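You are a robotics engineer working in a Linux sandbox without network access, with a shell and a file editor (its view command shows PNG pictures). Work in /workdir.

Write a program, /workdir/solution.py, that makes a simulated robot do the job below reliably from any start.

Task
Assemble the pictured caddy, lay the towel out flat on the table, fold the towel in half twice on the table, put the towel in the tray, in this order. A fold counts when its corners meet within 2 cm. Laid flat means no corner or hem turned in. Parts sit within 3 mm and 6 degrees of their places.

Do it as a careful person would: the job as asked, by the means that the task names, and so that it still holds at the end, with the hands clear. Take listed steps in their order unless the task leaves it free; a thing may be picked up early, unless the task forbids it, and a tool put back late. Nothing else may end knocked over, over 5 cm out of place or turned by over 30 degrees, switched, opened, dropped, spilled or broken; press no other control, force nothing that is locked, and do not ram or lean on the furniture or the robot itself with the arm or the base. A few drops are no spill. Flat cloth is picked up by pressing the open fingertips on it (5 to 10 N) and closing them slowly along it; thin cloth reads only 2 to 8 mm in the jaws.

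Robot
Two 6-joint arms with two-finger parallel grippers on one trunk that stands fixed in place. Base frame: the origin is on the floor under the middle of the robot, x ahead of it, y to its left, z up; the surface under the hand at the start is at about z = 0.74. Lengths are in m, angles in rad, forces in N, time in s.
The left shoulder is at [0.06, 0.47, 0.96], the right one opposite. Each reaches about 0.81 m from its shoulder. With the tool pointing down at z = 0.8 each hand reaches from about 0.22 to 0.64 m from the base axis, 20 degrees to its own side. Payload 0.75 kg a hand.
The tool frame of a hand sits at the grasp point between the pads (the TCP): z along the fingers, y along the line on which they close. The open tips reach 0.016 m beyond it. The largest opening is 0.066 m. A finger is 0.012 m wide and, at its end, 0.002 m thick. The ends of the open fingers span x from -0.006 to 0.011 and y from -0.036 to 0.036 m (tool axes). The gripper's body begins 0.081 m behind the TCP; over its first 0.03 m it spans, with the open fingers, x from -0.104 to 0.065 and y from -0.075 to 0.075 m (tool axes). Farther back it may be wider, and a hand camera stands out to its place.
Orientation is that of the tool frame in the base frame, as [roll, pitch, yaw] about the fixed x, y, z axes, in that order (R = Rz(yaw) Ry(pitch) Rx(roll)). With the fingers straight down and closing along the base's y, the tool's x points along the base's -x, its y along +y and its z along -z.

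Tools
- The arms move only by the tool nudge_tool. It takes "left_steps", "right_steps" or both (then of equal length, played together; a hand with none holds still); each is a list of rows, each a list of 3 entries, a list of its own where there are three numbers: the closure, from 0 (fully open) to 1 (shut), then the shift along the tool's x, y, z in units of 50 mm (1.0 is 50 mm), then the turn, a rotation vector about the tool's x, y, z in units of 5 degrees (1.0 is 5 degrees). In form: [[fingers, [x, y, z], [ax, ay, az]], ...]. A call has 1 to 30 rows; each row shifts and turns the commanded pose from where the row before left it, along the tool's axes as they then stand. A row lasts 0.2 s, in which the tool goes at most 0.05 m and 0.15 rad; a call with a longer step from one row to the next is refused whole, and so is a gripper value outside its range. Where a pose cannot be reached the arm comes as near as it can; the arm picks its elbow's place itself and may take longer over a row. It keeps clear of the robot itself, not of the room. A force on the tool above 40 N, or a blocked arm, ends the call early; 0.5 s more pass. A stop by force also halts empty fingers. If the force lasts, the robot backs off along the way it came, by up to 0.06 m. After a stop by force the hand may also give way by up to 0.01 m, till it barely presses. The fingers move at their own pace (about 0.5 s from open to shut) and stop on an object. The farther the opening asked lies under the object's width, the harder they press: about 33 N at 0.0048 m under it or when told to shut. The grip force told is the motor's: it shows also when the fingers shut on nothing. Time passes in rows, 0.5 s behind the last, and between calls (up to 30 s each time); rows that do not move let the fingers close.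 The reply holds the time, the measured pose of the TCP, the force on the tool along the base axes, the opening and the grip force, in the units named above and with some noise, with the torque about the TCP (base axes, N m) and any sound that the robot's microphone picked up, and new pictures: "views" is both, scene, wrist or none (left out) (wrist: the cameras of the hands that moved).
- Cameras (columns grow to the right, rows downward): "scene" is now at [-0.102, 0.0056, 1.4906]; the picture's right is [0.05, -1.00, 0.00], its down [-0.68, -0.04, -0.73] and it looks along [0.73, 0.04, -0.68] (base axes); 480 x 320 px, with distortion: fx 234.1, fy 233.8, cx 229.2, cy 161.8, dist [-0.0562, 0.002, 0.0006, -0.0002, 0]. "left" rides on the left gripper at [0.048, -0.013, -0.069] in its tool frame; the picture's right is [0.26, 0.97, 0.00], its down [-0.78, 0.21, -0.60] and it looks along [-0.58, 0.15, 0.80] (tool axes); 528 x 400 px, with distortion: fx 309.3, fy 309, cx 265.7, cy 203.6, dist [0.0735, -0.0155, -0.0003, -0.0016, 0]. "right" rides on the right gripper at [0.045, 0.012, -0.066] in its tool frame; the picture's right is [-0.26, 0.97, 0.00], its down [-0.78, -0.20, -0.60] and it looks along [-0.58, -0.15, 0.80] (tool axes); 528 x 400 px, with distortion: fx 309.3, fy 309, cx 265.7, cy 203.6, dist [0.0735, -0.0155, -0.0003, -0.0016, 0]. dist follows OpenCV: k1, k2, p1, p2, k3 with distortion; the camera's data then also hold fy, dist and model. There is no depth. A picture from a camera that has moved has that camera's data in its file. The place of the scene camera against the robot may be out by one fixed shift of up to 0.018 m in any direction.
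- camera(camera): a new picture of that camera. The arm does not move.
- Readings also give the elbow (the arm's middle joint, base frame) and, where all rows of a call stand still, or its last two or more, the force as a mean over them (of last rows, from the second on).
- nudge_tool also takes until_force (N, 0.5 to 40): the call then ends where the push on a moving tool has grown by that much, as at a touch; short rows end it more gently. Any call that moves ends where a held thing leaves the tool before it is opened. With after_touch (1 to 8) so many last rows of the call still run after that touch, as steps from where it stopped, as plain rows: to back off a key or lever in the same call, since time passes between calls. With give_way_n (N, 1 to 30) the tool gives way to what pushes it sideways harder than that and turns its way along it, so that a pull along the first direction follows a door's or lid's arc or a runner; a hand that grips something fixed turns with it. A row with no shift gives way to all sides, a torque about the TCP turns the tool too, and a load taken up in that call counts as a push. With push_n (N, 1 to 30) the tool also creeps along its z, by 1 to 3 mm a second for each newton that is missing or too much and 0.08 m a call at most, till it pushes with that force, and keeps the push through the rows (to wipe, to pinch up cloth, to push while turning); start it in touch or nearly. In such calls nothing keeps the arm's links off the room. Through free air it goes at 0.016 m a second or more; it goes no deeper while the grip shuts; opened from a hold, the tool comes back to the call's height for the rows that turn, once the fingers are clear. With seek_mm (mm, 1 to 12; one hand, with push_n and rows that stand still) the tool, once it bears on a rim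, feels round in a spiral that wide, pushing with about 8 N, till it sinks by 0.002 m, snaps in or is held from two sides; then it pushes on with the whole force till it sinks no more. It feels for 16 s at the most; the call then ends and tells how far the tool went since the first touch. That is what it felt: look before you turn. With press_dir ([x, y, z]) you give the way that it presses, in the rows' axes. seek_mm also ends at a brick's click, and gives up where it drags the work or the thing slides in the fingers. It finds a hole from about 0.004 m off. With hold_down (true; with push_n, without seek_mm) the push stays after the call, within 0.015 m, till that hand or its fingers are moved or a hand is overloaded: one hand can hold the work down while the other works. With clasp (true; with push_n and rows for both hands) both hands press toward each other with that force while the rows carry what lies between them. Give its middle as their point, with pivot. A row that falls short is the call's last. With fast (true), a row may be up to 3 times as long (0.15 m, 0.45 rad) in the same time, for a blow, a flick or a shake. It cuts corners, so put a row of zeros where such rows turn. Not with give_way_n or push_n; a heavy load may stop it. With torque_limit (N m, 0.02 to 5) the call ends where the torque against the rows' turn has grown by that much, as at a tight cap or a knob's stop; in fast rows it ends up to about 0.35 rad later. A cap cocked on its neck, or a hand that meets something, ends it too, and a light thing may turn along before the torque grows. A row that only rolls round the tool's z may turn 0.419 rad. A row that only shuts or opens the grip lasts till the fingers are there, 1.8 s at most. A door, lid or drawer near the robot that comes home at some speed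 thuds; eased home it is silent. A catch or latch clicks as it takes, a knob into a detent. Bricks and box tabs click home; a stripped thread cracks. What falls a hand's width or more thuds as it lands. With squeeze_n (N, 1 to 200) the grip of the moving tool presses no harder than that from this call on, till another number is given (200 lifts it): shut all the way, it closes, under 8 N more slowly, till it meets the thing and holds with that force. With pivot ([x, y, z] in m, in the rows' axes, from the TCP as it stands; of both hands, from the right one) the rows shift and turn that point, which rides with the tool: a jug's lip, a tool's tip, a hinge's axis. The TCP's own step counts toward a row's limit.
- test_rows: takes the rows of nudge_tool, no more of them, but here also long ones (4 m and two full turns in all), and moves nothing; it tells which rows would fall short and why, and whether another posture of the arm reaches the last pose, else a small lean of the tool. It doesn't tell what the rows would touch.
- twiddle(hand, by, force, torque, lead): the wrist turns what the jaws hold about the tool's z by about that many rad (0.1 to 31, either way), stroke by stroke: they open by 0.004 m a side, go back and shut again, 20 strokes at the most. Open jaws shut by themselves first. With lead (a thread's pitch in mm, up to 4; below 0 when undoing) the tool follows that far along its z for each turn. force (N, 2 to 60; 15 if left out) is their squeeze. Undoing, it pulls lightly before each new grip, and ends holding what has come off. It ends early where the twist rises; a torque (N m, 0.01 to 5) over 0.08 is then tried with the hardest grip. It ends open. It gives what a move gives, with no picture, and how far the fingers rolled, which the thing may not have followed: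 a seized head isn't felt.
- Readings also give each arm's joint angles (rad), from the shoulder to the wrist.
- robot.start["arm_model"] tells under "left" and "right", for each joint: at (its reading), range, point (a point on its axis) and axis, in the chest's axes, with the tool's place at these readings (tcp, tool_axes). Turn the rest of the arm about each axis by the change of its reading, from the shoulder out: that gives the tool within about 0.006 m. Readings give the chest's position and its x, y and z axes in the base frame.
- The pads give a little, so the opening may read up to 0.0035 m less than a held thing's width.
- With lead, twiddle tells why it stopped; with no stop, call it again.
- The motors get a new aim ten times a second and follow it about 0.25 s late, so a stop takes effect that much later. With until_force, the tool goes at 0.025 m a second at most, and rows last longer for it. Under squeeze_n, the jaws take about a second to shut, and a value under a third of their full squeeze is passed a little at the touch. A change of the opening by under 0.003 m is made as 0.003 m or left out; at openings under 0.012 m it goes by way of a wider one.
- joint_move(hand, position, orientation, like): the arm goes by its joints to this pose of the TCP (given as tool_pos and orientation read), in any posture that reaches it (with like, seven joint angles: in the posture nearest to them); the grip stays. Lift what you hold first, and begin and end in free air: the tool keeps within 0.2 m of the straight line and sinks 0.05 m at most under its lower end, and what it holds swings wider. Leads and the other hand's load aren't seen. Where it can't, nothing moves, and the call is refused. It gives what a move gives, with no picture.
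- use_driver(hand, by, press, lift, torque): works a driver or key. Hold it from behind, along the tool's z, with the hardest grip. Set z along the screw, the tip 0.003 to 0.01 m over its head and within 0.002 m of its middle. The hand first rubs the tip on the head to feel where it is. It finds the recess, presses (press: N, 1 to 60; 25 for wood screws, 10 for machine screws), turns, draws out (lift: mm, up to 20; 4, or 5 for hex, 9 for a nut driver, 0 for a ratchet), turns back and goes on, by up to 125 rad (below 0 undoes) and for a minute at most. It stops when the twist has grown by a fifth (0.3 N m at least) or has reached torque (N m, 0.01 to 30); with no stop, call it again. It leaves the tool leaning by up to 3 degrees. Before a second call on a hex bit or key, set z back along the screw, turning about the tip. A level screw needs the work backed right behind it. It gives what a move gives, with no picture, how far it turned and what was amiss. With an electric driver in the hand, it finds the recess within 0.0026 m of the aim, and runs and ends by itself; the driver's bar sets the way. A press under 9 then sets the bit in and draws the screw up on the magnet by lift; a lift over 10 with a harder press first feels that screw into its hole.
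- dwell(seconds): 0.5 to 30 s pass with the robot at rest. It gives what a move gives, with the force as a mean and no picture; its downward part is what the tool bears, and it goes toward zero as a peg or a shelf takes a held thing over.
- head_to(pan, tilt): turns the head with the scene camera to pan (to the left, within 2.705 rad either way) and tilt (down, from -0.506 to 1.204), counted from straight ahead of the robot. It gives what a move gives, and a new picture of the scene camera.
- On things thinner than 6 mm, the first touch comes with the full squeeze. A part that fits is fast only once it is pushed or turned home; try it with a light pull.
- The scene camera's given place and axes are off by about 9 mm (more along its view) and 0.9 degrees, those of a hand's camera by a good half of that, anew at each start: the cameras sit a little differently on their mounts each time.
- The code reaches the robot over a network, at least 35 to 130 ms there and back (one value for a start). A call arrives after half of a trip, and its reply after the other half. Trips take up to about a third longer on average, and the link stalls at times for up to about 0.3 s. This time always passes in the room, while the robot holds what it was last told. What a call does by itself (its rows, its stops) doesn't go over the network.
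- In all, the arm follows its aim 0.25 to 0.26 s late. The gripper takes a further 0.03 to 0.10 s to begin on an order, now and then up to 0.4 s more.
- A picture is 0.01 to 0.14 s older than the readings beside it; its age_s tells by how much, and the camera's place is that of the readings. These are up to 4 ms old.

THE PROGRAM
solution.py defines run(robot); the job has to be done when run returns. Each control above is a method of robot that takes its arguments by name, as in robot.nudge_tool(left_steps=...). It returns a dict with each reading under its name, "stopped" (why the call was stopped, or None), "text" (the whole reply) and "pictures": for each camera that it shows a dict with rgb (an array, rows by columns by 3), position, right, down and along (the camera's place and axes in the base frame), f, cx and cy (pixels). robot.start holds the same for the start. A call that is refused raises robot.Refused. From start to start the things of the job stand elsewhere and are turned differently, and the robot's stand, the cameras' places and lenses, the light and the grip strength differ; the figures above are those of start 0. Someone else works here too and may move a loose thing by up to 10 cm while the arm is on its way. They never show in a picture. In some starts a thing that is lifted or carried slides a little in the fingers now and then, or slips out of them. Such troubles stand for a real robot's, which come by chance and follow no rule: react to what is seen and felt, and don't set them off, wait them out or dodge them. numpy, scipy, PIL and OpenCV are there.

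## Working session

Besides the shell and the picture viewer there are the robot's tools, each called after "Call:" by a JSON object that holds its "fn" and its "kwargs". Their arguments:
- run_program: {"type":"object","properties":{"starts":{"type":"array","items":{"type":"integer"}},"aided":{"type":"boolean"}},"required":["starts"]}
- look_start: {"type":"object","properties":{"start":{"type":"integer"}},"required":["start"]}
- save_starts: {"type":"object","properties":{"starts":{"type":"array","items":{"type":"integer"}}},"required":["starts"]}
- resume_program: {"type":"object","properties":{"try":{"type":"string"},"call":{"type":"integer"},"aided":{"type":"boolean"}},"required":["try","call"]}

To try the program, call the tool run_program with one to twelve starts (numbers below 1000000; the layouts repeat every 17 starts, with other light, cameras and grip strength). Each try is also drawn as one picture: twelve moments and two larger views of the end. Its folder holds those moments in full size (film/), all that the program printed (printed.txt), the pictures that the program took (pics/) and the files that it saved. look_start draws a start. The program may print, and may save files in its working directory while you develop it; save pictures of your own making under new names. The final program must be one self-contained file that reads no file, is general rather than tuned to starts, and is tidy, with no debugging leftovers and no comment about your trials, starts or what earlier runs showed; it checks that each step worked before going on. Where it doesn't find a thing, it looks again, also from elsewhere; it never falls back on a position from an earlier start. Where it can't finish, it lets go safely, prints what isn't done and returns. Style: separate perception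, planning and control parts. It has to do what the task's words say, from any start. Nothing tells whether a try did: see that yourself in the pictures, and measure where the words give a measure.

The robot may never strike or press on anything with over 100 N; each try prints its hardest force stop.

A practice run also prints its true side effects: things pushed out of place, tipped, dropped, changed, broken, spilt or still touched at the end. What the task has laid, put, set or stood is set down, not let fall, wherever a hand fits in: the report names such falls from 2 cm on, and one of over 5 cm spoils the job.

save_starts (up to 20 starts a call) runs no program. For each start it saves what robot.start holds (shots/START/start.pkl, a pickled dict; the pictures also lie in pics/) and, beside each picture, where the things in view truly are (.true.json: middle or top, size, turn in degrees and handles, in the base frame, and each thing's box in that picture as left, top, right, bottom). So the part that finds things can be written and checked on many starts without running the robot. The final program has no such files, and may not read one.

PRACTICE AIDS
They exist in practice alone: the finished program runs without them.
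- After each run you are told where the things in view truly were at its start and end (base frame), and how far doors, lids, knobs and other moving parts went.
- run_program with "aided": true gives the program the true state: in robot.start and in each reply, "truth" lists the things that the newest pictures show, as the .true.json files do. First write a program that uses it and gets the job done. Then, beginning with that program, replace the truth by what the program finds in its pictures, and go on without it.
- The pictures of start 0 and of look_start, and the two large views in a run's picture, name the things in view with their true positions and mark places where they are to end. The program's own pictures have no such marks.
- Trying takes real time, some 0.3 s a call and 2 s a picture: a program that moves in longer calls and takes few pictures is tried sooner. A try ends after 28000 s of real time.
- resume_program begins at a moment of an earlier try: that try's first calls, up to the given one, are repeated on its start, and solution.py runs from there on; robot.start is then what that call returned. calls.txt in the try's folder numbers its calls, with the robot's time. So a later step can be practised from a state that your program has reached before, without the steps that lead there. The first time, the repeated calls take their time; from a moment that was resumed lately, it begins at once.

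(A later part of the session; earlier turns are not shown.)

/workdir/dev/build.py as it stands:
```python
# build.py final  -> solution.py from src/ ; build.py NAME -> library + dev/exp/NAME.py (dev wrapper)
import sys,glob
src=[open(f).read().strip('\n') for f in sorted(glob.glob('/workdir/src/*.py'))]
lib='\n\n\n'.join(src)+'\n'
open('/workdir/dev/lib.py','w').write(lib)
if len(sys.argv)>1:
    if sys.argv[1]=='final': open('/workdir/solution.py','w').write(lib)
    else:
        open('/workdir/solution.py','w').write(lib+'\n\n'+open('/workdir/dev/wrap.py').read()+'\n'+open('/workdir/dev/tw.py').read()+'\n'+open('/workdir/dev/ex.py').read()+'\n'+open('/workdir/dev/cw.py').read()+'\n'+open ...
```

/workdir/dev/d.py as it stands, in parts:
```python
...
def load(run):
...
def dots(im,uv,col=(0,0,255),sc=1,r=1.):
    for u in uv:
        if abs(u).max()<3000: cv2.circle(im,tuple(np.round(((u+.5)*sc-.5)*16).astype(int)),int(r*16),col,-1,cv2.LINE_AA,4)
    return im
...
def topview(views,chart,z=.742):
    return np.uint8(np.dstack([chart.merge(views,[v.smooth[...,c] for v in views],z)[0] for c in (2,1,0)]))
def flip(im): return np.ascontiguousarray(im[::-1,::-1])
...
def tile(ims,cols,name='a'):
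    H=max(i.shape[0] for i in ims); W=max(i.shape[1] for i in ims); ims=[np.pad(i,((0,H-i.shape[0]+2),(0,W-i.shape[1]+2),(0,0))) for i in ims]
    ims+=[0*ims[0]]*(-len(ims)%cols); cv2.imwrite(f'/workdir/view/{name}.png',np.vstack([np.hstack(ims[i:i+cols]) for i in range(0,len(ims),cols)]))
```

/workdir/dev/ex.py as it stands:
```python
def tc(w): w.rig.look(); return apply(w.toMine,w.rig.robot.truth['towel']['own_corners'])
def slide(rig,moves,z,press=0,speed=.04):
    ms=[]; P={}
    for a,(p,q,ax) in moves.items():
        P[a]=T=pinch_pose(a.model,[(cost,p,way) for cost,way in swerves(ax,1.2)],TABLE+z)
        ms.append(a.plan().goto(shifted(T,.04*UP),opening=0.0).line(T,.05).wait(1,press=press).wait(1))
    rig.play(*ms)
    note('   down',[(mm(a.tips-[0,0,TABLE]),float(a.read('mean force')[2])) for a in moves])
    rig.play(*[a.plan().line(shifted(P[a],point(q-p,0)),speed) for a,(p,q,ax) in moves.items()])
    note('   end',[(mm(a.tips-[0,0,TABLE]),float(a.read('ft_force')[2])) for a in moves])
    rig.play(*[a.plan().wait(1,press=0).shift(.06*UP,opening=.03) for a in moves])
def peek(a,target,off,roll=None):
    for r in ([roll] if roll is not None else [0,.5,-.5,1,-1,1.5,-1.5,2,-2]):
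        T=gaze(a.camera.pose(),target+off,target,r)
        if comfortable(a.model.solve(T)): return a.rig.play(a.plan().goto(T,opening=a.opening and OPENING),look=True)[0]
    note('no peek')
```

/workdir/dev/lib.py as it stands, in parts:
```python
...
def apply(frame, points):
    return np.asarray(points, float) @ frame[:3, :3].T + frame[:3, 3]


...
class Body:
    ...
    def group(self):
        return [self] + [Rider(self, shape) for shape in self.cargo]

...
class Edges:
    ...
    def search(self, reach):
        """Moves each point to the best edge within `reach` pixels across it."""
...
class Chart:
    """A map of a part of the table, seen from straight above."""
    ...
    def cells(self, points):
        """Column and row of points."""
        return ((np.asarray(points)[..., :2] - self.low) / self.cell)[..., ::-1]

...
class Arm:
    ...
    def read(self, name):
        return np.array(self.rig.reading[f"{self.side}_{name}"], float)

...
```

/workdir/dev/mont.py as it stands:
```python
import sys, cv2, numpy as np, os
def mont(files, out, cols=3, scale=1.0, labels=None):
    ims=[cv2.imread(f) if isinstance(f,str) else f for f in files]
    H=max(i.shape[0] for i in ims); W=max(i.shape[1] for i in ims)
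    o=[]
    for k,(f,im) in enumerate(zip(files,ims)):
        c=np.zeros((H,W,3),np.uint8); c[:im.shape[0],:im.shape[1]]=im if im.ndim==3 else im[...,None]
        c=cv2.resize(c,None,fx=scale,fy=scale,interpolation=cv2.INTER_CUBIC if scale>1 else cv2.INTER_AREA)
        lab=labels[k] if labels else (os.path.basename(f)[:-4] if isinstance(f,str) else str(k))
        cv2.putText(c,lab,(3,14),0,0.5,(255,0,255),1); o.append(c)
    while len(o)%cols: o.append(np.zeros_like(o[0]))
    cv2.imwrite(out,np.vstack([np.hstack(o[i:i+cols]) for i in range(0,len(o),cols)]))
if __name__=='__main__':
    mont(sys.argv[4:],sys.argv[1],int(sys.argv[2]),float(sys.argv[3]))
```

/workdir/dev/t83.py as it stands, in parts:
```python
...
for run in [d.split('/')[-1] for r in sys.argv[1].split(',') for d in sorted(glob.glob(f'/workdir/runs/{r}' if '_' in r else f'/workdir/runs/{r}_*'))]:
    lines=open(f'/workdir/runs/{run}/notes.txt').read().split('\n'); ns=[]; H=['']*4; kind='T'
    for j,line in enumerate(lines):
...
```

```bash
cd /workdir; cat runs/051_start26/notes.txt | cut -c1-230 | sed -n 1,140p
```

```text
began 05:26:18
variant Bite(opening=0.038, outer=-0.006, tilt=0.06, sweep=0.0, thinnest=0.001)
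survey # 5 t 7 [[483, 227, 1], [348, 273, 4], [390, 324, 22], [620, 429, 1]] open 0.27 top 0.8
  free [616, 434] 85 0.4
  pinch # 17 l [38, -6] at [606, 426] ax 23 lean 3 w 0.0022 c 3 [0, -2, -1] []
trail # 22 t 54 [[456, 144, 1], [310, 149, 1], [535, 203, 50], [584, 173, 355]] open 0.19 top 1.109
  tail [61, 90] dist 281 angle 55
  pinch # 30 r [38, -6] at [316, 129] ax -144 lean 40 w 0.003 c 1 [-13, 20, -13] []
diagonal # 33 t 80 [[470, 85, 1], [530, 10, 73], [381, 321, 1], [526, 477, 91]] open 0.28 top 0.855
  hem 508 wav 61 [90, 129] False area 0.53
  peak [381, 325] 91
  pinch # 42 l [38, -6] at [400, 310] ax -13 lean 3 w 0.0019 c 2 [0, 0, 5] []
  stop # 44 stopped in row 15 (left hand): the force on the tool changed by as muc
  hang [406, 411] [-5.0, 0.0, -3.0]
MOVE turn 406
survey # 52 t 120 [[410, -24, 8], [490, 101, 11], [472, 486, 3], [324, 428, 19]] open 0.64 top 0.789
  hem 474 wav 7 [123, 96] False area 0.68
  hem 474 wav 7 [123, 96] False area 0.68
  stop # 56 stopped in row 6 (left hand): the held thing left the tool; the comman
  pinch # 61 l [38, -6] at [337, 429] ax 4 lean 4 w 0.0 c 3 [-4, -9, -3] []
  pinch # 62 r [38, -6] at [416, 0] ax -167 lean 4 w 0.0019 c 0 [1, -7, 5] []
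  stop # 67 stopped in row 3 (left hand): the force on the tool passed its limit a
  pinch # 72 l [30, -6] at [329, 422] ax 7 lean 7 w 0.0022 c 3 [-2, -1, 16] []
  hang [432, 443] [-3.0, -1.0, -5.0]
MOVE turn 432
survey # 81 t 181 [[475, 38, 3], [275, 48, 16], [281, 515, 1], [477, 496, 15]] open 0.8 top 0.76
  sheet [472, 249, 482, 262] yaw 0 flaw 18 blunt [7, 3, 5, 6] ang [81, 103, 91, 80] area 0.83
  hem 463 wav 8 [80, 103] True area 0.83
  hem 463 wav 8 [80, 103] True area 0.83
  stop # 84 stopped in row 2 (left hand): the force on the tool passed its limit a
  pinch # 90 l [38, -6] at [296, 501] ax 0 lean 15 w 0.0022 c 2 [-1, 3, 10] []
  pinch # 91 r [38, -6] at [290, 73] ax 180 lean 7 w 0.0019 c 1 [-1, 2, 29] []
  stop # 93 stopped in row 5 (left hand): the force on the tool changed by as much
  hang [428, 433] [-5.0, 1.0, -4.0]
  before wipe # 98 t 216 [[616, 21, 3], [313, 60, 32], [314, 491, 10], [627, 495, 1]] open 0.98 top 0.772
   tips [[314, 486, 4], [314, 58, 3]]
MOVE fling 428
survey # 103 t 227 [[596, 16, 1], [264, 42, 13], [298, 502, 4], [626, 481, 1]] open 1.0 top 0.753
  sheet [472, 339, 514, 329] yaw -3 flaw 33 blunt [7, 5, 5444, 6] ang [81, 96, 0, 96] area 1.03
  hem 468 wav 6 [81, 96] True area 1.03
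  hem 468 wav 6 [81, 96] True area 1.03
  pinch # 109 l [38, -6] at [311, 490] ax -4 lean 15 w 0.0019 c 2 [-1, 5, 14] []
  pinch # 110 r [38, -6] at [279, 55] ax 176 lean 3 w 0.0019 c 1 [-2, -2, 23] []
  hang [432, 440] [-2.0, -1.0, -4.0]
  before wipe # 116 t 255 [[614, 28, 1], [318, 52, 26], [313, 497, 21], [623, 499, 1]] open 0.97 top 0.766
   tips [[315, 487, 8], [317, 55, 3]]
MOVE fling 432
survey # 121 t 267 [[612, 26, 1], [281, 42, 17], [293, 503, 2], [623, 498, 1]] open 0.99 top 0.757
  sheet [468, 329, 481, 328] yaw -1 flaw 7 blunt [5, 4, 5, 6] ang [86, 109, 96, 94] area 1.02
FLAT # 121 t 267 {} 0.99
  sheet [468, 329, 481, 328] yaw -1 flaw 7 blunt [5, 4, 5, 6] ang [86, 109, 96, 94] area 1.02
  hem 466 wav 8 [87, 109] True area 1.02
  pinch # 127 l [38, -6] at [307, 489] ax -3 lean 15 w 0.0019 c 2 [-1, 15, 16] []
  pinch # 128 r [38, -6] at [294, 54] ax 177 lean 3 w 0.0016 c 1 [0, 0, 22] []
  far # 135 [[447, 518], [471, 50]] guess [[445, 503], [446, 35]] true [[461, 41], [325, 52], [323, 504], [440, 510]]
  before wipe # 137 t 296 [[471, 51, 1], [437, 50, 30], [416, 516, 19], [442, 510, 1]] open 0.5 top 0.772
   tips [[418, 498, 9], [435, 61, 7]]
survey # 142 t 308 [[472, 48, 1], [472, 49, 11], [438, 514, 11], [443, 510, 1]] open 0.51 top 0.754
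  sheet [484, 164, 473, 167] yaw 4 flaw 6 blunt [5, 4, 6, 4] ang [91, 93, 88, 93] area 0.51
DONE fold_sheet # 142 t 308 {'10': [1, 10], '32': [6, 12]} 0.51
  closeup # 144 fold_sheet
  closeup # 146 fold_sheet
survey # 158 t 367 [[306, 49, 1], [306, 51, 11], [769, 128, 6], [769, 128, 1]] open 0.51 top 0.754
  sheet [168, 476, 165, 478] yaw 10 flaw 5 blunt [4, 5, 5, 7] ang [90, 92, 97, 87] area 0.52
DONE turn_strip # 158 t 367 {'10': [2, 10], '32': [0, 5]} 0.51
  pinch # 165 l [32, -6] at [286, 202] ax 173 lean 6 w 0.0027 c 1 [19, -147, 0] []
  pinch # 166 r [32, -6] at [308, 73] ax -170 lean 32 w 0.0024 c 0 [6, -20, -4] [[1, -21, 10]]
  far # 173 [[533, 238], [540, 69]] guess [[514, 223], [515, 53]] true [[388, 52], [397, 53], [535, 72], [535, 72]]
  before wipe # 175 t 395 [[500, 79, 7], [506, 71, 14], [539, 75, 7], [539, 73, 1]] open 0.26 top 0.767
   tips [[511, 216, 15], [515, 91, 10]]
survey # 180 t 407 [[519, 73, 19], [540, 76, 21], [539, 71, 3], [538, 70, 1]] open 0.26 top 0.764
  sheet [173, 244, 167, 236] yaw 5 flaw 8 blunt [5, 4, 6, 5] ang [88, 90, 104, 90] area 0.26
DONE fold_strip # 180 t 407 {'10': [21, 21], '20': [20, 26], '21': [5, 19], '30': [19, 26], '31': [6, 21], '32': [1, 2]} 0.26
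  closeup # 182 fold_strip
  closeup # 184 fold_strip
survey # 198 t 458 [[303, 74, 14], [307, 54, 6], [301, 62, 3], [301, 63, 1]] open 0.26 top 0.762
  sheet [245, 166, 235, 170] yaw 0 flaw 7 blunt [3, 7, 5, 7] ang [94, 96, 92, 79] area 0.26
DONE turn_packet # 198 t 458 {'10': [20, 22], '20': [12, 16], '21': [10, 10], '30': [11, 17], '31': [11, 12], '32': [1, 2]} 0.26
  tray at [455, -137, 740] 0.22 goal [455, -137, 740]
  stop # 202 stopped in row 5 (left hand): the force on the tool passed its limit a
  pinch # 209 l [40, -6] at [307, 279] ax 2 lean 10 w 0.0038 c 0 [-3, -209, 19] []
  pinch # 210 r [40, -6] at [313, 77] ax 10 lean 17 w 0.0038 c 2 [-1, -9, 3] [[-2, -4, 19], [2, -19, 8], [-14, -10, -12]]
  before wipe # 216 t 492 [[535, -62, 39], [551, -58, 29], [543, -61, 23], [385, -173, 5]] open 0.24 top 0.781
   tips [[334, -107, 20], [534, -63, 17]]
tray # 220 t 508 [[520, -4, 15], [552, -38, 5], [548, -51, 13], [385, -173, 5]] open 0.29 top 0.781
TRAY # 220 t 508 {'10': [47, 48], '20': [55, 55], '21': [14, 16]} 0.29
  local [[92, 116, 15], [116, 76, 5], [109, 64, 13], [-76, -19, 5]]
survey # 226 t 521 [[520, -4, 15], [552, -38, 5], [548, -51, 13], [385, -173, 5]] open 0.29 top 0.781
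  tray at [455, -137, 740] 0.22 goal [455, -137, 740]
survey # 227 t 521 [[520, -4, 15], [552, -38, 5], [548, -51, 13], [385, -173, 5]] open 0.29 top 0.781
END # 227 t 521 {'10': [47, 48], '20': [55, 55], '21': [14, 16]} 0.29
wall 1557 cpu 27
```

```bash
cd /workdir; cat dev/d.py; cat dev/t87.py; cat dev/r.sh; grep -h -A1 '  tail' runs/051_*/notes.txt | grep -c pinch; for d in runs/051_*; do echo $d $(grep -A3 '  tail' $d/notes.txt | grep -E 'tail|pinch' | sed -E 's/.*angle ([0-9]+).*/A\1/; s/.*pinch # ([0-9]+) (.).* w ([0-9.]+) c (.).*/#\1\2w\3c\4/' | tr '\n' ' '); done
```

```text
from lib import *
import pickle,glob,json,time,os,sys
from mont import mont
np.set_printoptions(precision=3,suppress=True,linewidth=200)
def readlog(run):
    p=glob.glob(f'/workdir/runs/{run}*/log.pkl') if not os.path.isdir(f'/workdir/runs/{run}') else [f'/workdir/runs/{run}/log.pkl']
    f=open(p[0],'rb'); L=[]
    while True:
        try: L.append(pickle.load(f))
        except Exception: break
    return L[0] if isinstance(L[0],list) else L
class Rb: pass
def load(run):
    L=readlog(run); r=Rb(); r.start=L[0][2]; num=(run if 'start' in run else glob.glob(f'/workdir/runs/{run}*')[0]).split('start')[-1]; k0=f'/workdir/dev/cache/start_{num}.pkl'
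    if r.start['t']>0: r.start=pickle.load(open(k0 if os.path.exists(k0) else f'/workdir/shots/{num}/start.pkl','rb'))
    rig=Rig(r); w=rig.w=Workplace(rig)
    if os.path.exists(f'/workdir/dev/cache/h{num}.pkl') and int(run[:3])>19:
        vals,poses,w.toMine,rig.camera.seat,rig.camera.wood=pickle.load(open(f'/workdir/dev/cache/h{num}.pkl','rb'))
    else: vals,poses,w.toMine=pickle.load(open(f'/workdir/dev/cache/{num}.pkl','rb'))
    for u,v in zip(rig.left.model.unknowns+rig.right.model.unknowns+[rig.camera.mount],vals): u.value[:]=v
    w.tray,w.near_edge,w.left_edge=[Body(s,p) for s,p in zip((TRAY,TABLE_EDGE,TABLE_EDGE),poses)]
    V={'scene':[],'left':[],'right':[]}; T={}
    for i,(n,k,rep) in enumerate(L):
        rig.reading.update(rep); T={**T,**{t['name']:t for t in rep.get('truth',[])}}
        for c,p in rep.get('pictures',{}).items():
            v=View(rig.camera,p) if c=='scene' else getattr(rig,c).view(p); v.call=i; v.truth=T; V[c].append(v)
    return rig,V,T
def bgr(v,sc=1,mask=False):
    im=np.ascontiguousarray(v.rgb[...,::-1]).copy()
    if mask: im[~v.clear]=im[~v.clear]//2+np.uint8([70,0,0])
    return cv2.resize(im,None,fx=sc,fy=sc,interpolation=cv2.INTER_CUBIC)
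def dots(im,uv,col=(0,0,255),sc=1,r=1.):
    for u in uv:
        if abs(u).max()<3000: cv2.circle(im,tuple(np.round(((u+.5)*sc-.5)*16).astype(int)),int(r*16),col,-1,cv2.LINE_AA,4)
    return im
def show(v,matches,sc=1,mask=True):
    im=bgr(v,sc,mask)
    for e in matches:
        if e.view is v and len(e.points):
            ok=(abs(e.residuals())<1.3)&(e.weights>0); uv=v.camera.project(apply(e.relative(),e.points))
            dots(im,uv[ok],(0,200,0),sc); dots(im,uv[~ok],(0,0,255),sc)
    return im
def tpose(t,off=0):
    return pose(rot_z(np.radians(t['yaw'])+off),point(t['centre'],t['foot_top_z'][0]))
def crop(v,P,half,sc):
    u=v.project(np.array(P,float)); M=np.float32([[sc,0,(half-u[0]+.5)*sc-.5],[0,sc,(half-u[1]+.5)*sc-.5]])
    return cv2.warpAffine(bgr(v),M,(int(2*half*sc),)*2,flags=cv2.INTER_CUBIC),lambda uv:uv@M[:,:2].T+M[:,2]
def bestviews(views,P,n,r=.03):
    sc=[]
    for v in views:
        uv=v.project(np.array(P)+circle(r,0)); sc.append(lookup(v.clear,uv).mean()**4/length(v.eye()-P))
    return [views[i] for i in np.argsort(sc)[::-1][:n]]
class Replay:
    class Refused(Exception): pass
    def __init__(s,run): s.L=readlog(run); s.start=s.L[0][2]; s.i=0; s.n=0; s.truth={t['name']:t for r in s.L for t in r[2].get('truth',[])}
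    def __getattr__(s,n):
        def f(**k):
            s.i+=1
            assert s.L[s.i][0]==n,(s.i,n,s.L[s.i][0])
            while n=='nudge_tool' and 'views' in k and not s.L[s.i][2].get('pictures'): s.i+=1
            return s.L[s.i][2]
        return f

def topview(views,chart,z=.742):
    return np.uint8(np.dstack([chart.merge(views,[v.smooth[...,c] for v in views],z)[0] for c in (2,1,0)]))
def flip(im): return np.ascontiguousarray(im[::-1,::-1])
def drawtips(o,views,sc=1,truth=None,tips=None):
    im=cv2.resize(topview(views,o.chart),None,fx=sc,fy=sc); c=o.chart.cells
    dots(im,c(o.contour[o.sure])[::3],(0,255,0),sc,.6); dots(im,c(o.contour[~o.sure])[::3],(255,0,0),sc,.6)
    for t in (o.tips() if tips is None else tips): dots(im,c([t.inside(d) for d in (0,.004,.008,.012)]),(0,0,0),sc,1.5)
    if truth is not None: dots(im,c(truth),(255,0,255),sc,2)
    return flip(im)
def tile(ims,cols,name='a'):
    H=max(i.shape[0] for i in ims); W=max(i.shape[1] for i in ims); ims=[np.pad(i,((0,H-i.shape[0]+2),(0,W-i.shape[1]+2),(0,0))) for i in ims]
    ims+=[0*ims[0]]*(-len(ims)%cols); cv2.imwrite(f'/workdir/view/{name}.png',np.vstack([np.hstack(ims[i:i+cols]) for i in range(0,len(ims),cols)]))
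# t87.py run:call:side ...: hand pictures around the fingers, with the true corners
from d import *
ims=[]; R={}
for a in sys.argv[2:]:
    run,n,side=a.split(':'); run=run.replace('_','_start'); rig,V,T=R[run]=R.get(run) or load(run)
    v=max([v for v in V[{'l':'left','r':'right','s':'scene'}[side]] if v.call<=int(n)],key=lambda v:v.call)
    c=apply(rig.w.toMine,v.truth['towel']['own_corners']); uv=v.project(c); im=bgr(v)
    if side!='s': im=flip(im); uv=[527,399]-uv
    for i in range(4):
        if abs(uv[i]).max()<2000: cv2.circle(im,tuple(uv[i].astype(int)),2,(255,0,0),-1); cv2.putText(im,f'{i}:{(c[i,2]-.74)*1000:.0f}',tuple((uv[i]+[4,-4]).astype(int)),0,.4,(255,0,0))
    im=im[20:340,60:470].copy(); cv2.putText(im,f'{a} #{v.call}',(2,11),0,.45,(0,0,0)); ims.append(im)
tile(ims,int(sys.argv[1]))
#!/bin/bash
cd /workdir; f=$1; shift; python3 dev/$f.py "$@"
31
runs/051_start0 A99 #35rw0.0018c1 A82 #109rw0.0c1 #115rw0.0026c1
runs/051_start1 A109 #30rw0.0016c1 A95 #252rw0.002c2 A60 #299rw0.0016c0 A88 #482rw0.0c2 #488rw0.002c2
runs/051_start10 A166 #36lw0.0024c0 A86 #49rw0.0024c2 A108 #156lw0.0018c1 A102 #169rw0.0018c3 A88 #322lw0.0024c3 A112 #336rw0.0024c1
runs/051_start15 A69 #33lw0.0025c0 A91 #46rw0.0016c2 A95 #188rw0.002c2 A139 #233rw0.0023c3 A79 #377rw0.0027c2
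runs/051_start16 A90 #30rw0.0017c1 A58 #246rw0.0018c0 A75 #381rw0.0c0 #388rw0.0027c0 A101 #456rw0.002c1
runs/051_start2 A98 #29rw0.0024c1 A84 #142lw0.0021c2 A166 #160lw0.0015c0 A125 A141 #204lw0.0021c3 A88 #221lw0.0021c1 A108 #232rw0.0021c3 A94
runs/051_start22 A83 #28rw0.0019c1 A123 #150lw0.0019c3 A110 #167lw0.0024c0 A84 A133 #211lw0.0016c3 A123 #222rw0.0024c1 A102 #268rw0.0019c3 A92 #316rw0.003c3 A75 #368rw0.0019c3 A110 #413rw0.0027c2
runs/051_start26 A55 #30rw0.003c1
runs/051_start3 A106 A86 #36rw0.0021c1 A111 #116rw0.0032c0 A28 #182lw0.0032c1 A37 #201lw0.0c0 A72 A90 #226rw0.0c2 #233rw0.0018c2
runs/051_start4 A114 #31rw0.0016c1 A100 #186rw0.0016c0 A167 #294lw0.0016c2 A98 #309rw0.0c0 #317rw0.002c0 A99
runs/051_start6 A91 #29rw0.0018c1 A152 #187rw0.0015c0 A91 #232rw0.0021c2 A131 #489lw0.0018c0 tail, outline = self.trail(self.lane.at(0.01, across), run)
runs/051_start8 A79 #32rw0.0024c1 A77 #268lw0.002c3 A57 #286lw0.002c1 A79 A93 #328lw0.002c0 A91 #347lw0.0c2 A83 A88 #391rw0.0c2 #398rw0.002c2
```

```bash
cd /workdir; python3 dev/build.py >/dev/null; cat > dev/t88.py <<'E'
# close-up before each tail pinch
from d import *
import re
ims=[]
for s in sys.argv[1].split(','):
    run='051_start'+s; rig,V,T=load(run); txt=open(f'/workdir/runs/{run}/notes.txt').read().split('\n')
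    for i,l in enumerate(txt):
        if l.startswith('  tail'):
            m=[re.search(r'pinch # (\d+) r',x) for x in txt[i+1:i+3]]; m=[x for x in m if x]
            if not m: continue
            n=int(m[0].group(1)); v=[v for v in V['right'] if v.call<n-2][-1]
            sv=[v for v in V['scene'] if v.call<=v.call and v.call<n-2][-1]
            c=apply(rig.w.toMine,v.truth['towel']['own_corners']); k=c[:,0].argmin()
            ch=Chart(c[k,:2]-[.04,.09],c[k,:2]+[.13,.09],.0007)
            im=topview([v],ch); dots(im,ch.cells(c[:,:2]),(255,0,0),1,2); im=flip(im); cv2.putText(im,f'{s}:{n} c{k} {l.split()[-1]}',(2,11),0,.45,(0,0,0)); ims.append(im)
tile(ims,6)
E
dev/r.sh t88 0,1,10,15,16,2,22,26,3,4,6,8
```

```text
(no output)
```

View /workdir/view/a.png

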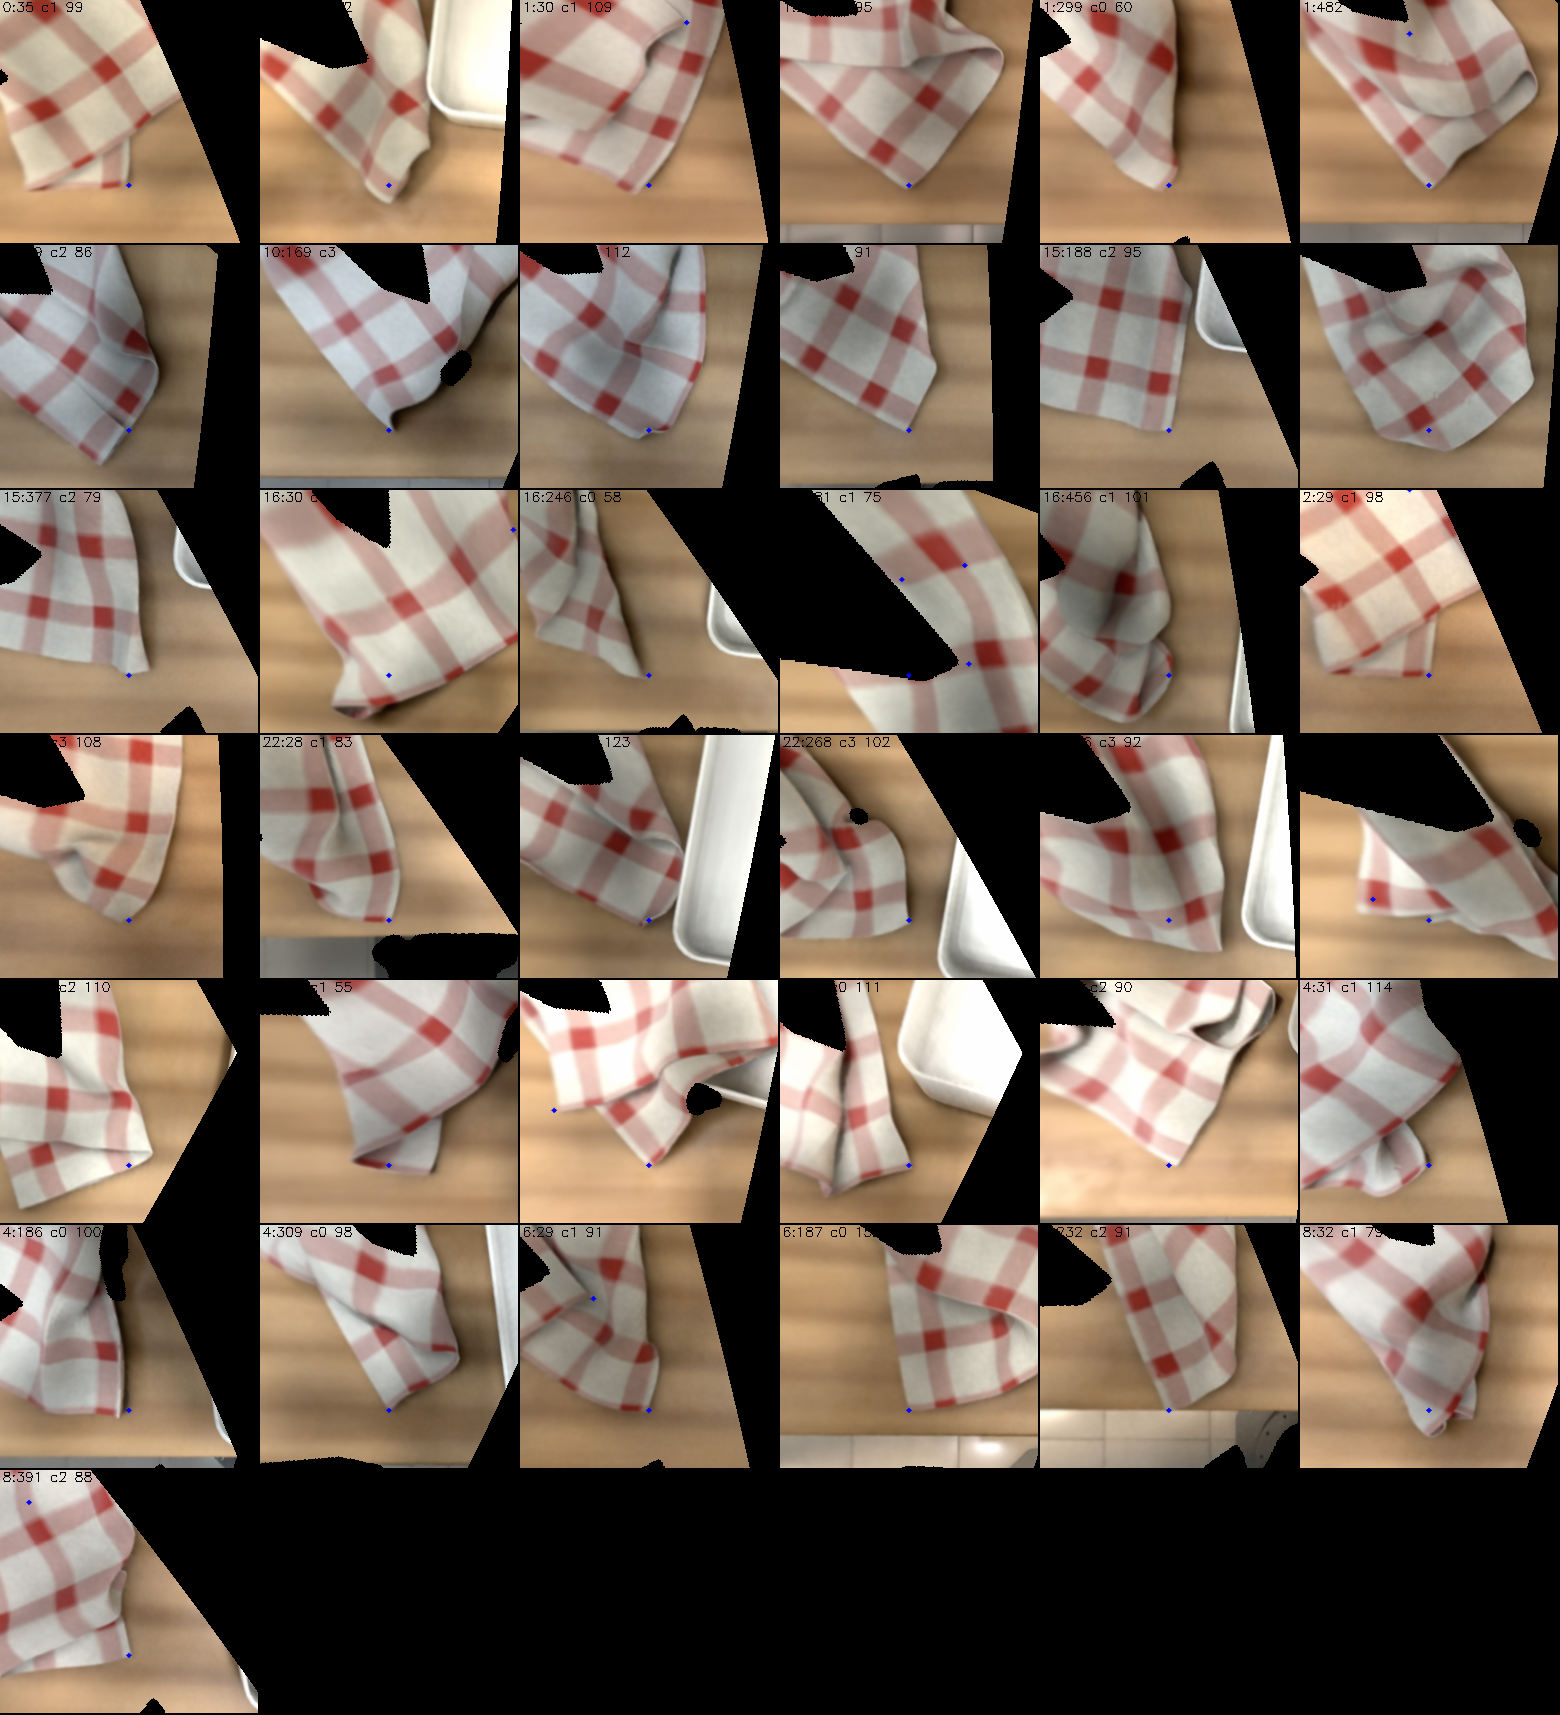

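```bash
cd /workdir; for d in runs/051_*; do awk -v d=$d '/^FLAT/{p=1} p{print d": "$0} /^DONE fold_sheet|^RETRY/{p=0}' $d/notes.txt | grep -E 'FLAT|pinch|far #|before wipe|tips|survey|DONE|RETRY' | sed -e 's/runs.051_start//' | cut -c1-170; done
```

```text
0: FLAT # 169 t 390 {} 0.99
0:   pinch # 181 l [30, -6] at [306, 422] ax 1 lean 10 w 0.0016 c 3 [-1, 14, 19] []
0:   pinch # 182 r [30, -6] at [311, -5] ax -179 lean 5 w 0.0014 c 0 [0, -15, -1] []
0:   far # 189 [[448, 448], [462, -13]] guess [[441, 438], [441, -24]] true [[320, -23], [441, -11], [448, 448], [323, 438]]
0:   before wipe # 191 t 424 [[438, -12, 9], [446, -16, 18], [448, 448, 1], [424, 447, 24]] open 0.51 top 0.768
0:    tips [[424, 430, 7], [438, 3, 12]]
0: survey # 195 t 435 [[459, -6, 11], [444, -14, 21], [448, 448, 1], [438, 446, 4]] open 0.51 top 0.762
0: DONE fold_sheet # 195 t 435 {'10': [17, 20], '32': [10, 11]} 0.51
1: FLAT # 191 t 406 {} 0.96
1:   pinch # 198 l [30, -6] at [359, 485] ax 1 lean 7 w 0.002 c 3 [0, 11, 21] []
1:   pinch # 199 r [30, -6] at [366, 55] ax -179 lean 10 w 0.002 c 0 [2, -8, 1] []
1:   far # 206 [[508, 512], [515, 48]] guess [[496, 500], [494, 36]] true [[377, 45], [510, 36], [506, 506], [377, 496]]
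1:   before wipe # 208 t 438 [[493, 54, 7], [508, 36, 1], [507, 506, 6], [486, 506, 27]] open 0.52 top 0.773
1:    tips [[485, 493, 8], [492, 62, 9]]
1: survey # 213 t 449 [[507, 48, 3], [509, 36, 1], [507, 507, 1], [502, 506, 3]] open 0.52 top 0.76
1: DONE fold_sheet # 213 t 449 {'10': [12, 12], '32': [5, 5]} 0.52
10: FLAT # 212 t 500 {} 0.99
10:   pinch # 219 l [38, -6] at [356, 473] ax -1 lean 3 w 0.0018 c 1 [-2, 2, 1] []
10:   pinch # 220 r [38, -6] at [345, 36] ax 179 lean 4 w 0.0018 c 2 [-1, -12, 17] []
10:   far # 227 [[512, 502], [518, 30]] guess [[498, 488], [496, 16]] true [[503, 499], [377, 476], [376, 21], [504, 40]]
10:   before wipe # 229 t 533 [[509, 504, 1], [482, 487, 12], [488, 30, 24], [502, 41, 11]] open 0.52 top 0.783
10:    tips [[483, 484, 9], [487, 42, 14]]
10: survey # 234 t 545 [[510, 502, 1], [502, 484, 14], [507, 33, 12], [502, 41, 10]] open 0.51 top 0.757
10: DONE fold_sheet # 234 t 545 {'10': [20, 24], '32': [9, 10]} 0.51
16: FLAT # 285 t 642 {} 0.97
16:   pinch # 292 l [30, -6] at [359, 381] ax -3 lean 5 w 0.0015 c 3 [-1, 11, 15] []
16:   pinch # 293 r [30, -6] at [338, -53] ax 177 lean 5 w 0.0015 c 0 [-1, -3, 13] []
16:   far # 300 [[507, 413], [510, -56]] guess [[496, 397], [495, -72]] true [[374, -65], [503, -49], [504, 411], [376, 397]]
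16:   before wipe # 302 t 668 [[487, -54, 22], [502, -48, 12], [512, 415, 6], [482, 413, 24]] open 0.52 top 0.766
16:    tips [[482, 400, 9], [488, -49, 8]]
16: survey # 306 t 678 [[500, -53, 14], [501, -47, 12], [512, 415, 5], [496, 413, 3]] open 0.52 top 0.757
16: DONE fold_sheet # 306 t 678 {'10': [6, 6], '32': [16, 16]} 0.52
2: FLAT # 270 t 700 {} 1.0
2:   pinch # 280 l [38, -6] at [308, 454] ax -4 lean 12 w 0.0015 c 0 [-2, 13, 16] []
2:   pinch # 281 r [38, -6] at [287, 14] ax 176 lean 3 w 0.0018 c 3 [1, 0, 1] []
2:   far # 288 [[457, 469], [457, -6]] guess [[441, 473], [443, -2]] true [[321, 471], [453, 461], [443, -8], [324, 15]]
2:   before wipe # 290 t 729 [[425, 468, 19], [454, 459, 10], [445, -12, 1], [426, 10, 11]] open 0.51 top 0.769
2:    tips [[427, 453, 8], [426, 10, 7]]
2: survey # 294 t 740 [[440, 464, 11], [454, 460, 6], [447, -11, 1], [445, 9, 13]] open 0.51 top 0.757
2: DONE fold_sheet # 294 t 740 {'10': [15, 15], '32': [20, 23]} 0.51
26: FLAT # 121 t 267 {} 0.99
26:   pinch # 127 l [38, -6] at [307, 489] ax -3 lean 15 w 0.0019 c 2 [-1, 15, 16] []
26:   pinch # 128 r [38, -6] at [294, 54] ax 177 lean 3 w 0.0016 c 1 [0, 0, 22] []
26:   far # 135 [[447, 518], [471, 50]] guess [[445, 503], [446, 35]] true [[461, 41], [325, 52], [323, 504], [440, 510]]
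26:   before wipe # 137 t 296 [[471, 51, 1], [437, 50, 30], [416, 516, 19], [442, 510, 1]] open 0.5 top 0.772
26:    tips [[418, 498, 9], [435, 61, 7]]
26: survey # 142 t 308 [[472, 48, 1], [472, 49, 11], [438, 514, 11], [443, 510, 1]] open 0.51 top 0.754
26: DONE fold_sheet # 142 t 308 {'10': [1, 10], '32': [6, 12]} 0.51
6: FLAT # 94 t 222 {} 0.98
6:   pinch # 104 l [38, -6] at [297, 425] ax -2 lean 9 w 0.0027 c 2 [-2, 23, 12] []
6:   pinch # 105 r [38, -6] at [294, -2] ax 178 lean 3 w 0.0018 c 1 [-1, 3, 3] []
6:   far # 112 [[445, 457], [464, -3]] guess [[445, 441], [443, -20]] true [[450, -20], [324, 2], [322, 448], [441, 450]]
6:   before wipe # 114 t 255 [[449, -20, 1], [431, 13, 16], [413, 462, 16], [441, 450, 1]] open 0.49 top 0.775
6:    tips [[416, 437, 8], [431, 11, 11]]
6: survey # 119 t 266 [[449, -20, 1], [454, 12, 13], [439, 457, 16], [442, 452, 1]] open 0.5 top 0.761
6: DONE fold_sheet # 119 t 266 {'10': [32, 35], '32': [6, 16]} 0.5
6: FLAT # 388 t 910 {} 0.99
6:   pinch # 395 l [38, -6] at [318, 432] ax -6 lean 9 w 0.0024 c 0 [-1, 5, 8] []
6:   pinch # 396 r [38, -6] at [286, -5] ax 174 lean 3 w 0.0021 c 3 [-1, 16, 9] []
6:   far # 403 [[449, 445], [452, -28]] guess [[445, 443], [443, -29]] true [[323, 436], [445, 428], [447, -28], [320, -5]]
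6:   before wipe # 405 t 941 [[418, 432, 16], [446, 428, 1], [451, -30, 1], [415, -12, 13]] open 0.52 top 0.77
6:    tips [[419, 426, 8], [416, -27, 3]]
6: survey # 409 t 956 [[436, 439, 12], [448, 435, 1], [461, -28, 1], [444, -15, 13]] open 0.51 top 0.755
6: DONE fold_sheet # 409 t 956 {'10': [13, 17], '32': [21, 25]} 0.51
8: FLAT # 152 t 355 {} 0.99
8:   pinch # 161 l [30, -6] at [315, 479] ax -2 lean 12 w 0.002 c 2 [-2, 16, 5] []
8:   pinch # 162 r [30, -6] at [305, 51] ax 178 lean 5 w 0.002 c 1 [-1, -2, 1] []
8:   far # 169 [[447, 519], [481, 58]] guess [[452, 494], [451, 32]] true [[469, 37], [331, 48], [330, 497], [439, 511]]
8:   before wipe # 171 t 391 [[469, 37, 2], [456, 71, 18], [423, 518, 8], [439, 511, 1]] open 0.48 top 0.782
8:    tips [[426, 502, 7], [457, 72, 14]]
8: survey # 176 t 402 [[468, 37, 2], [471, 66, 11], [442, 512, 17], [439, 513, 1]] open 0.5 top 0.758
8: DONE fold_sheet # 176 t 402 {'10': [29, 31], '32': [3, 16]} 0.5
```

```bash
cd /workdir; dev/r.sh t87 3 051_26:135:l 051_26:135:r 051_26:135:s 051_8:169:l 051_8:169:r 051_8:169:s 051_26:173:l 051_26:173:r 051_26:173:s 051_0:222:l 051_0:222:r 051_0:222:s
```

```text
(no output)
```

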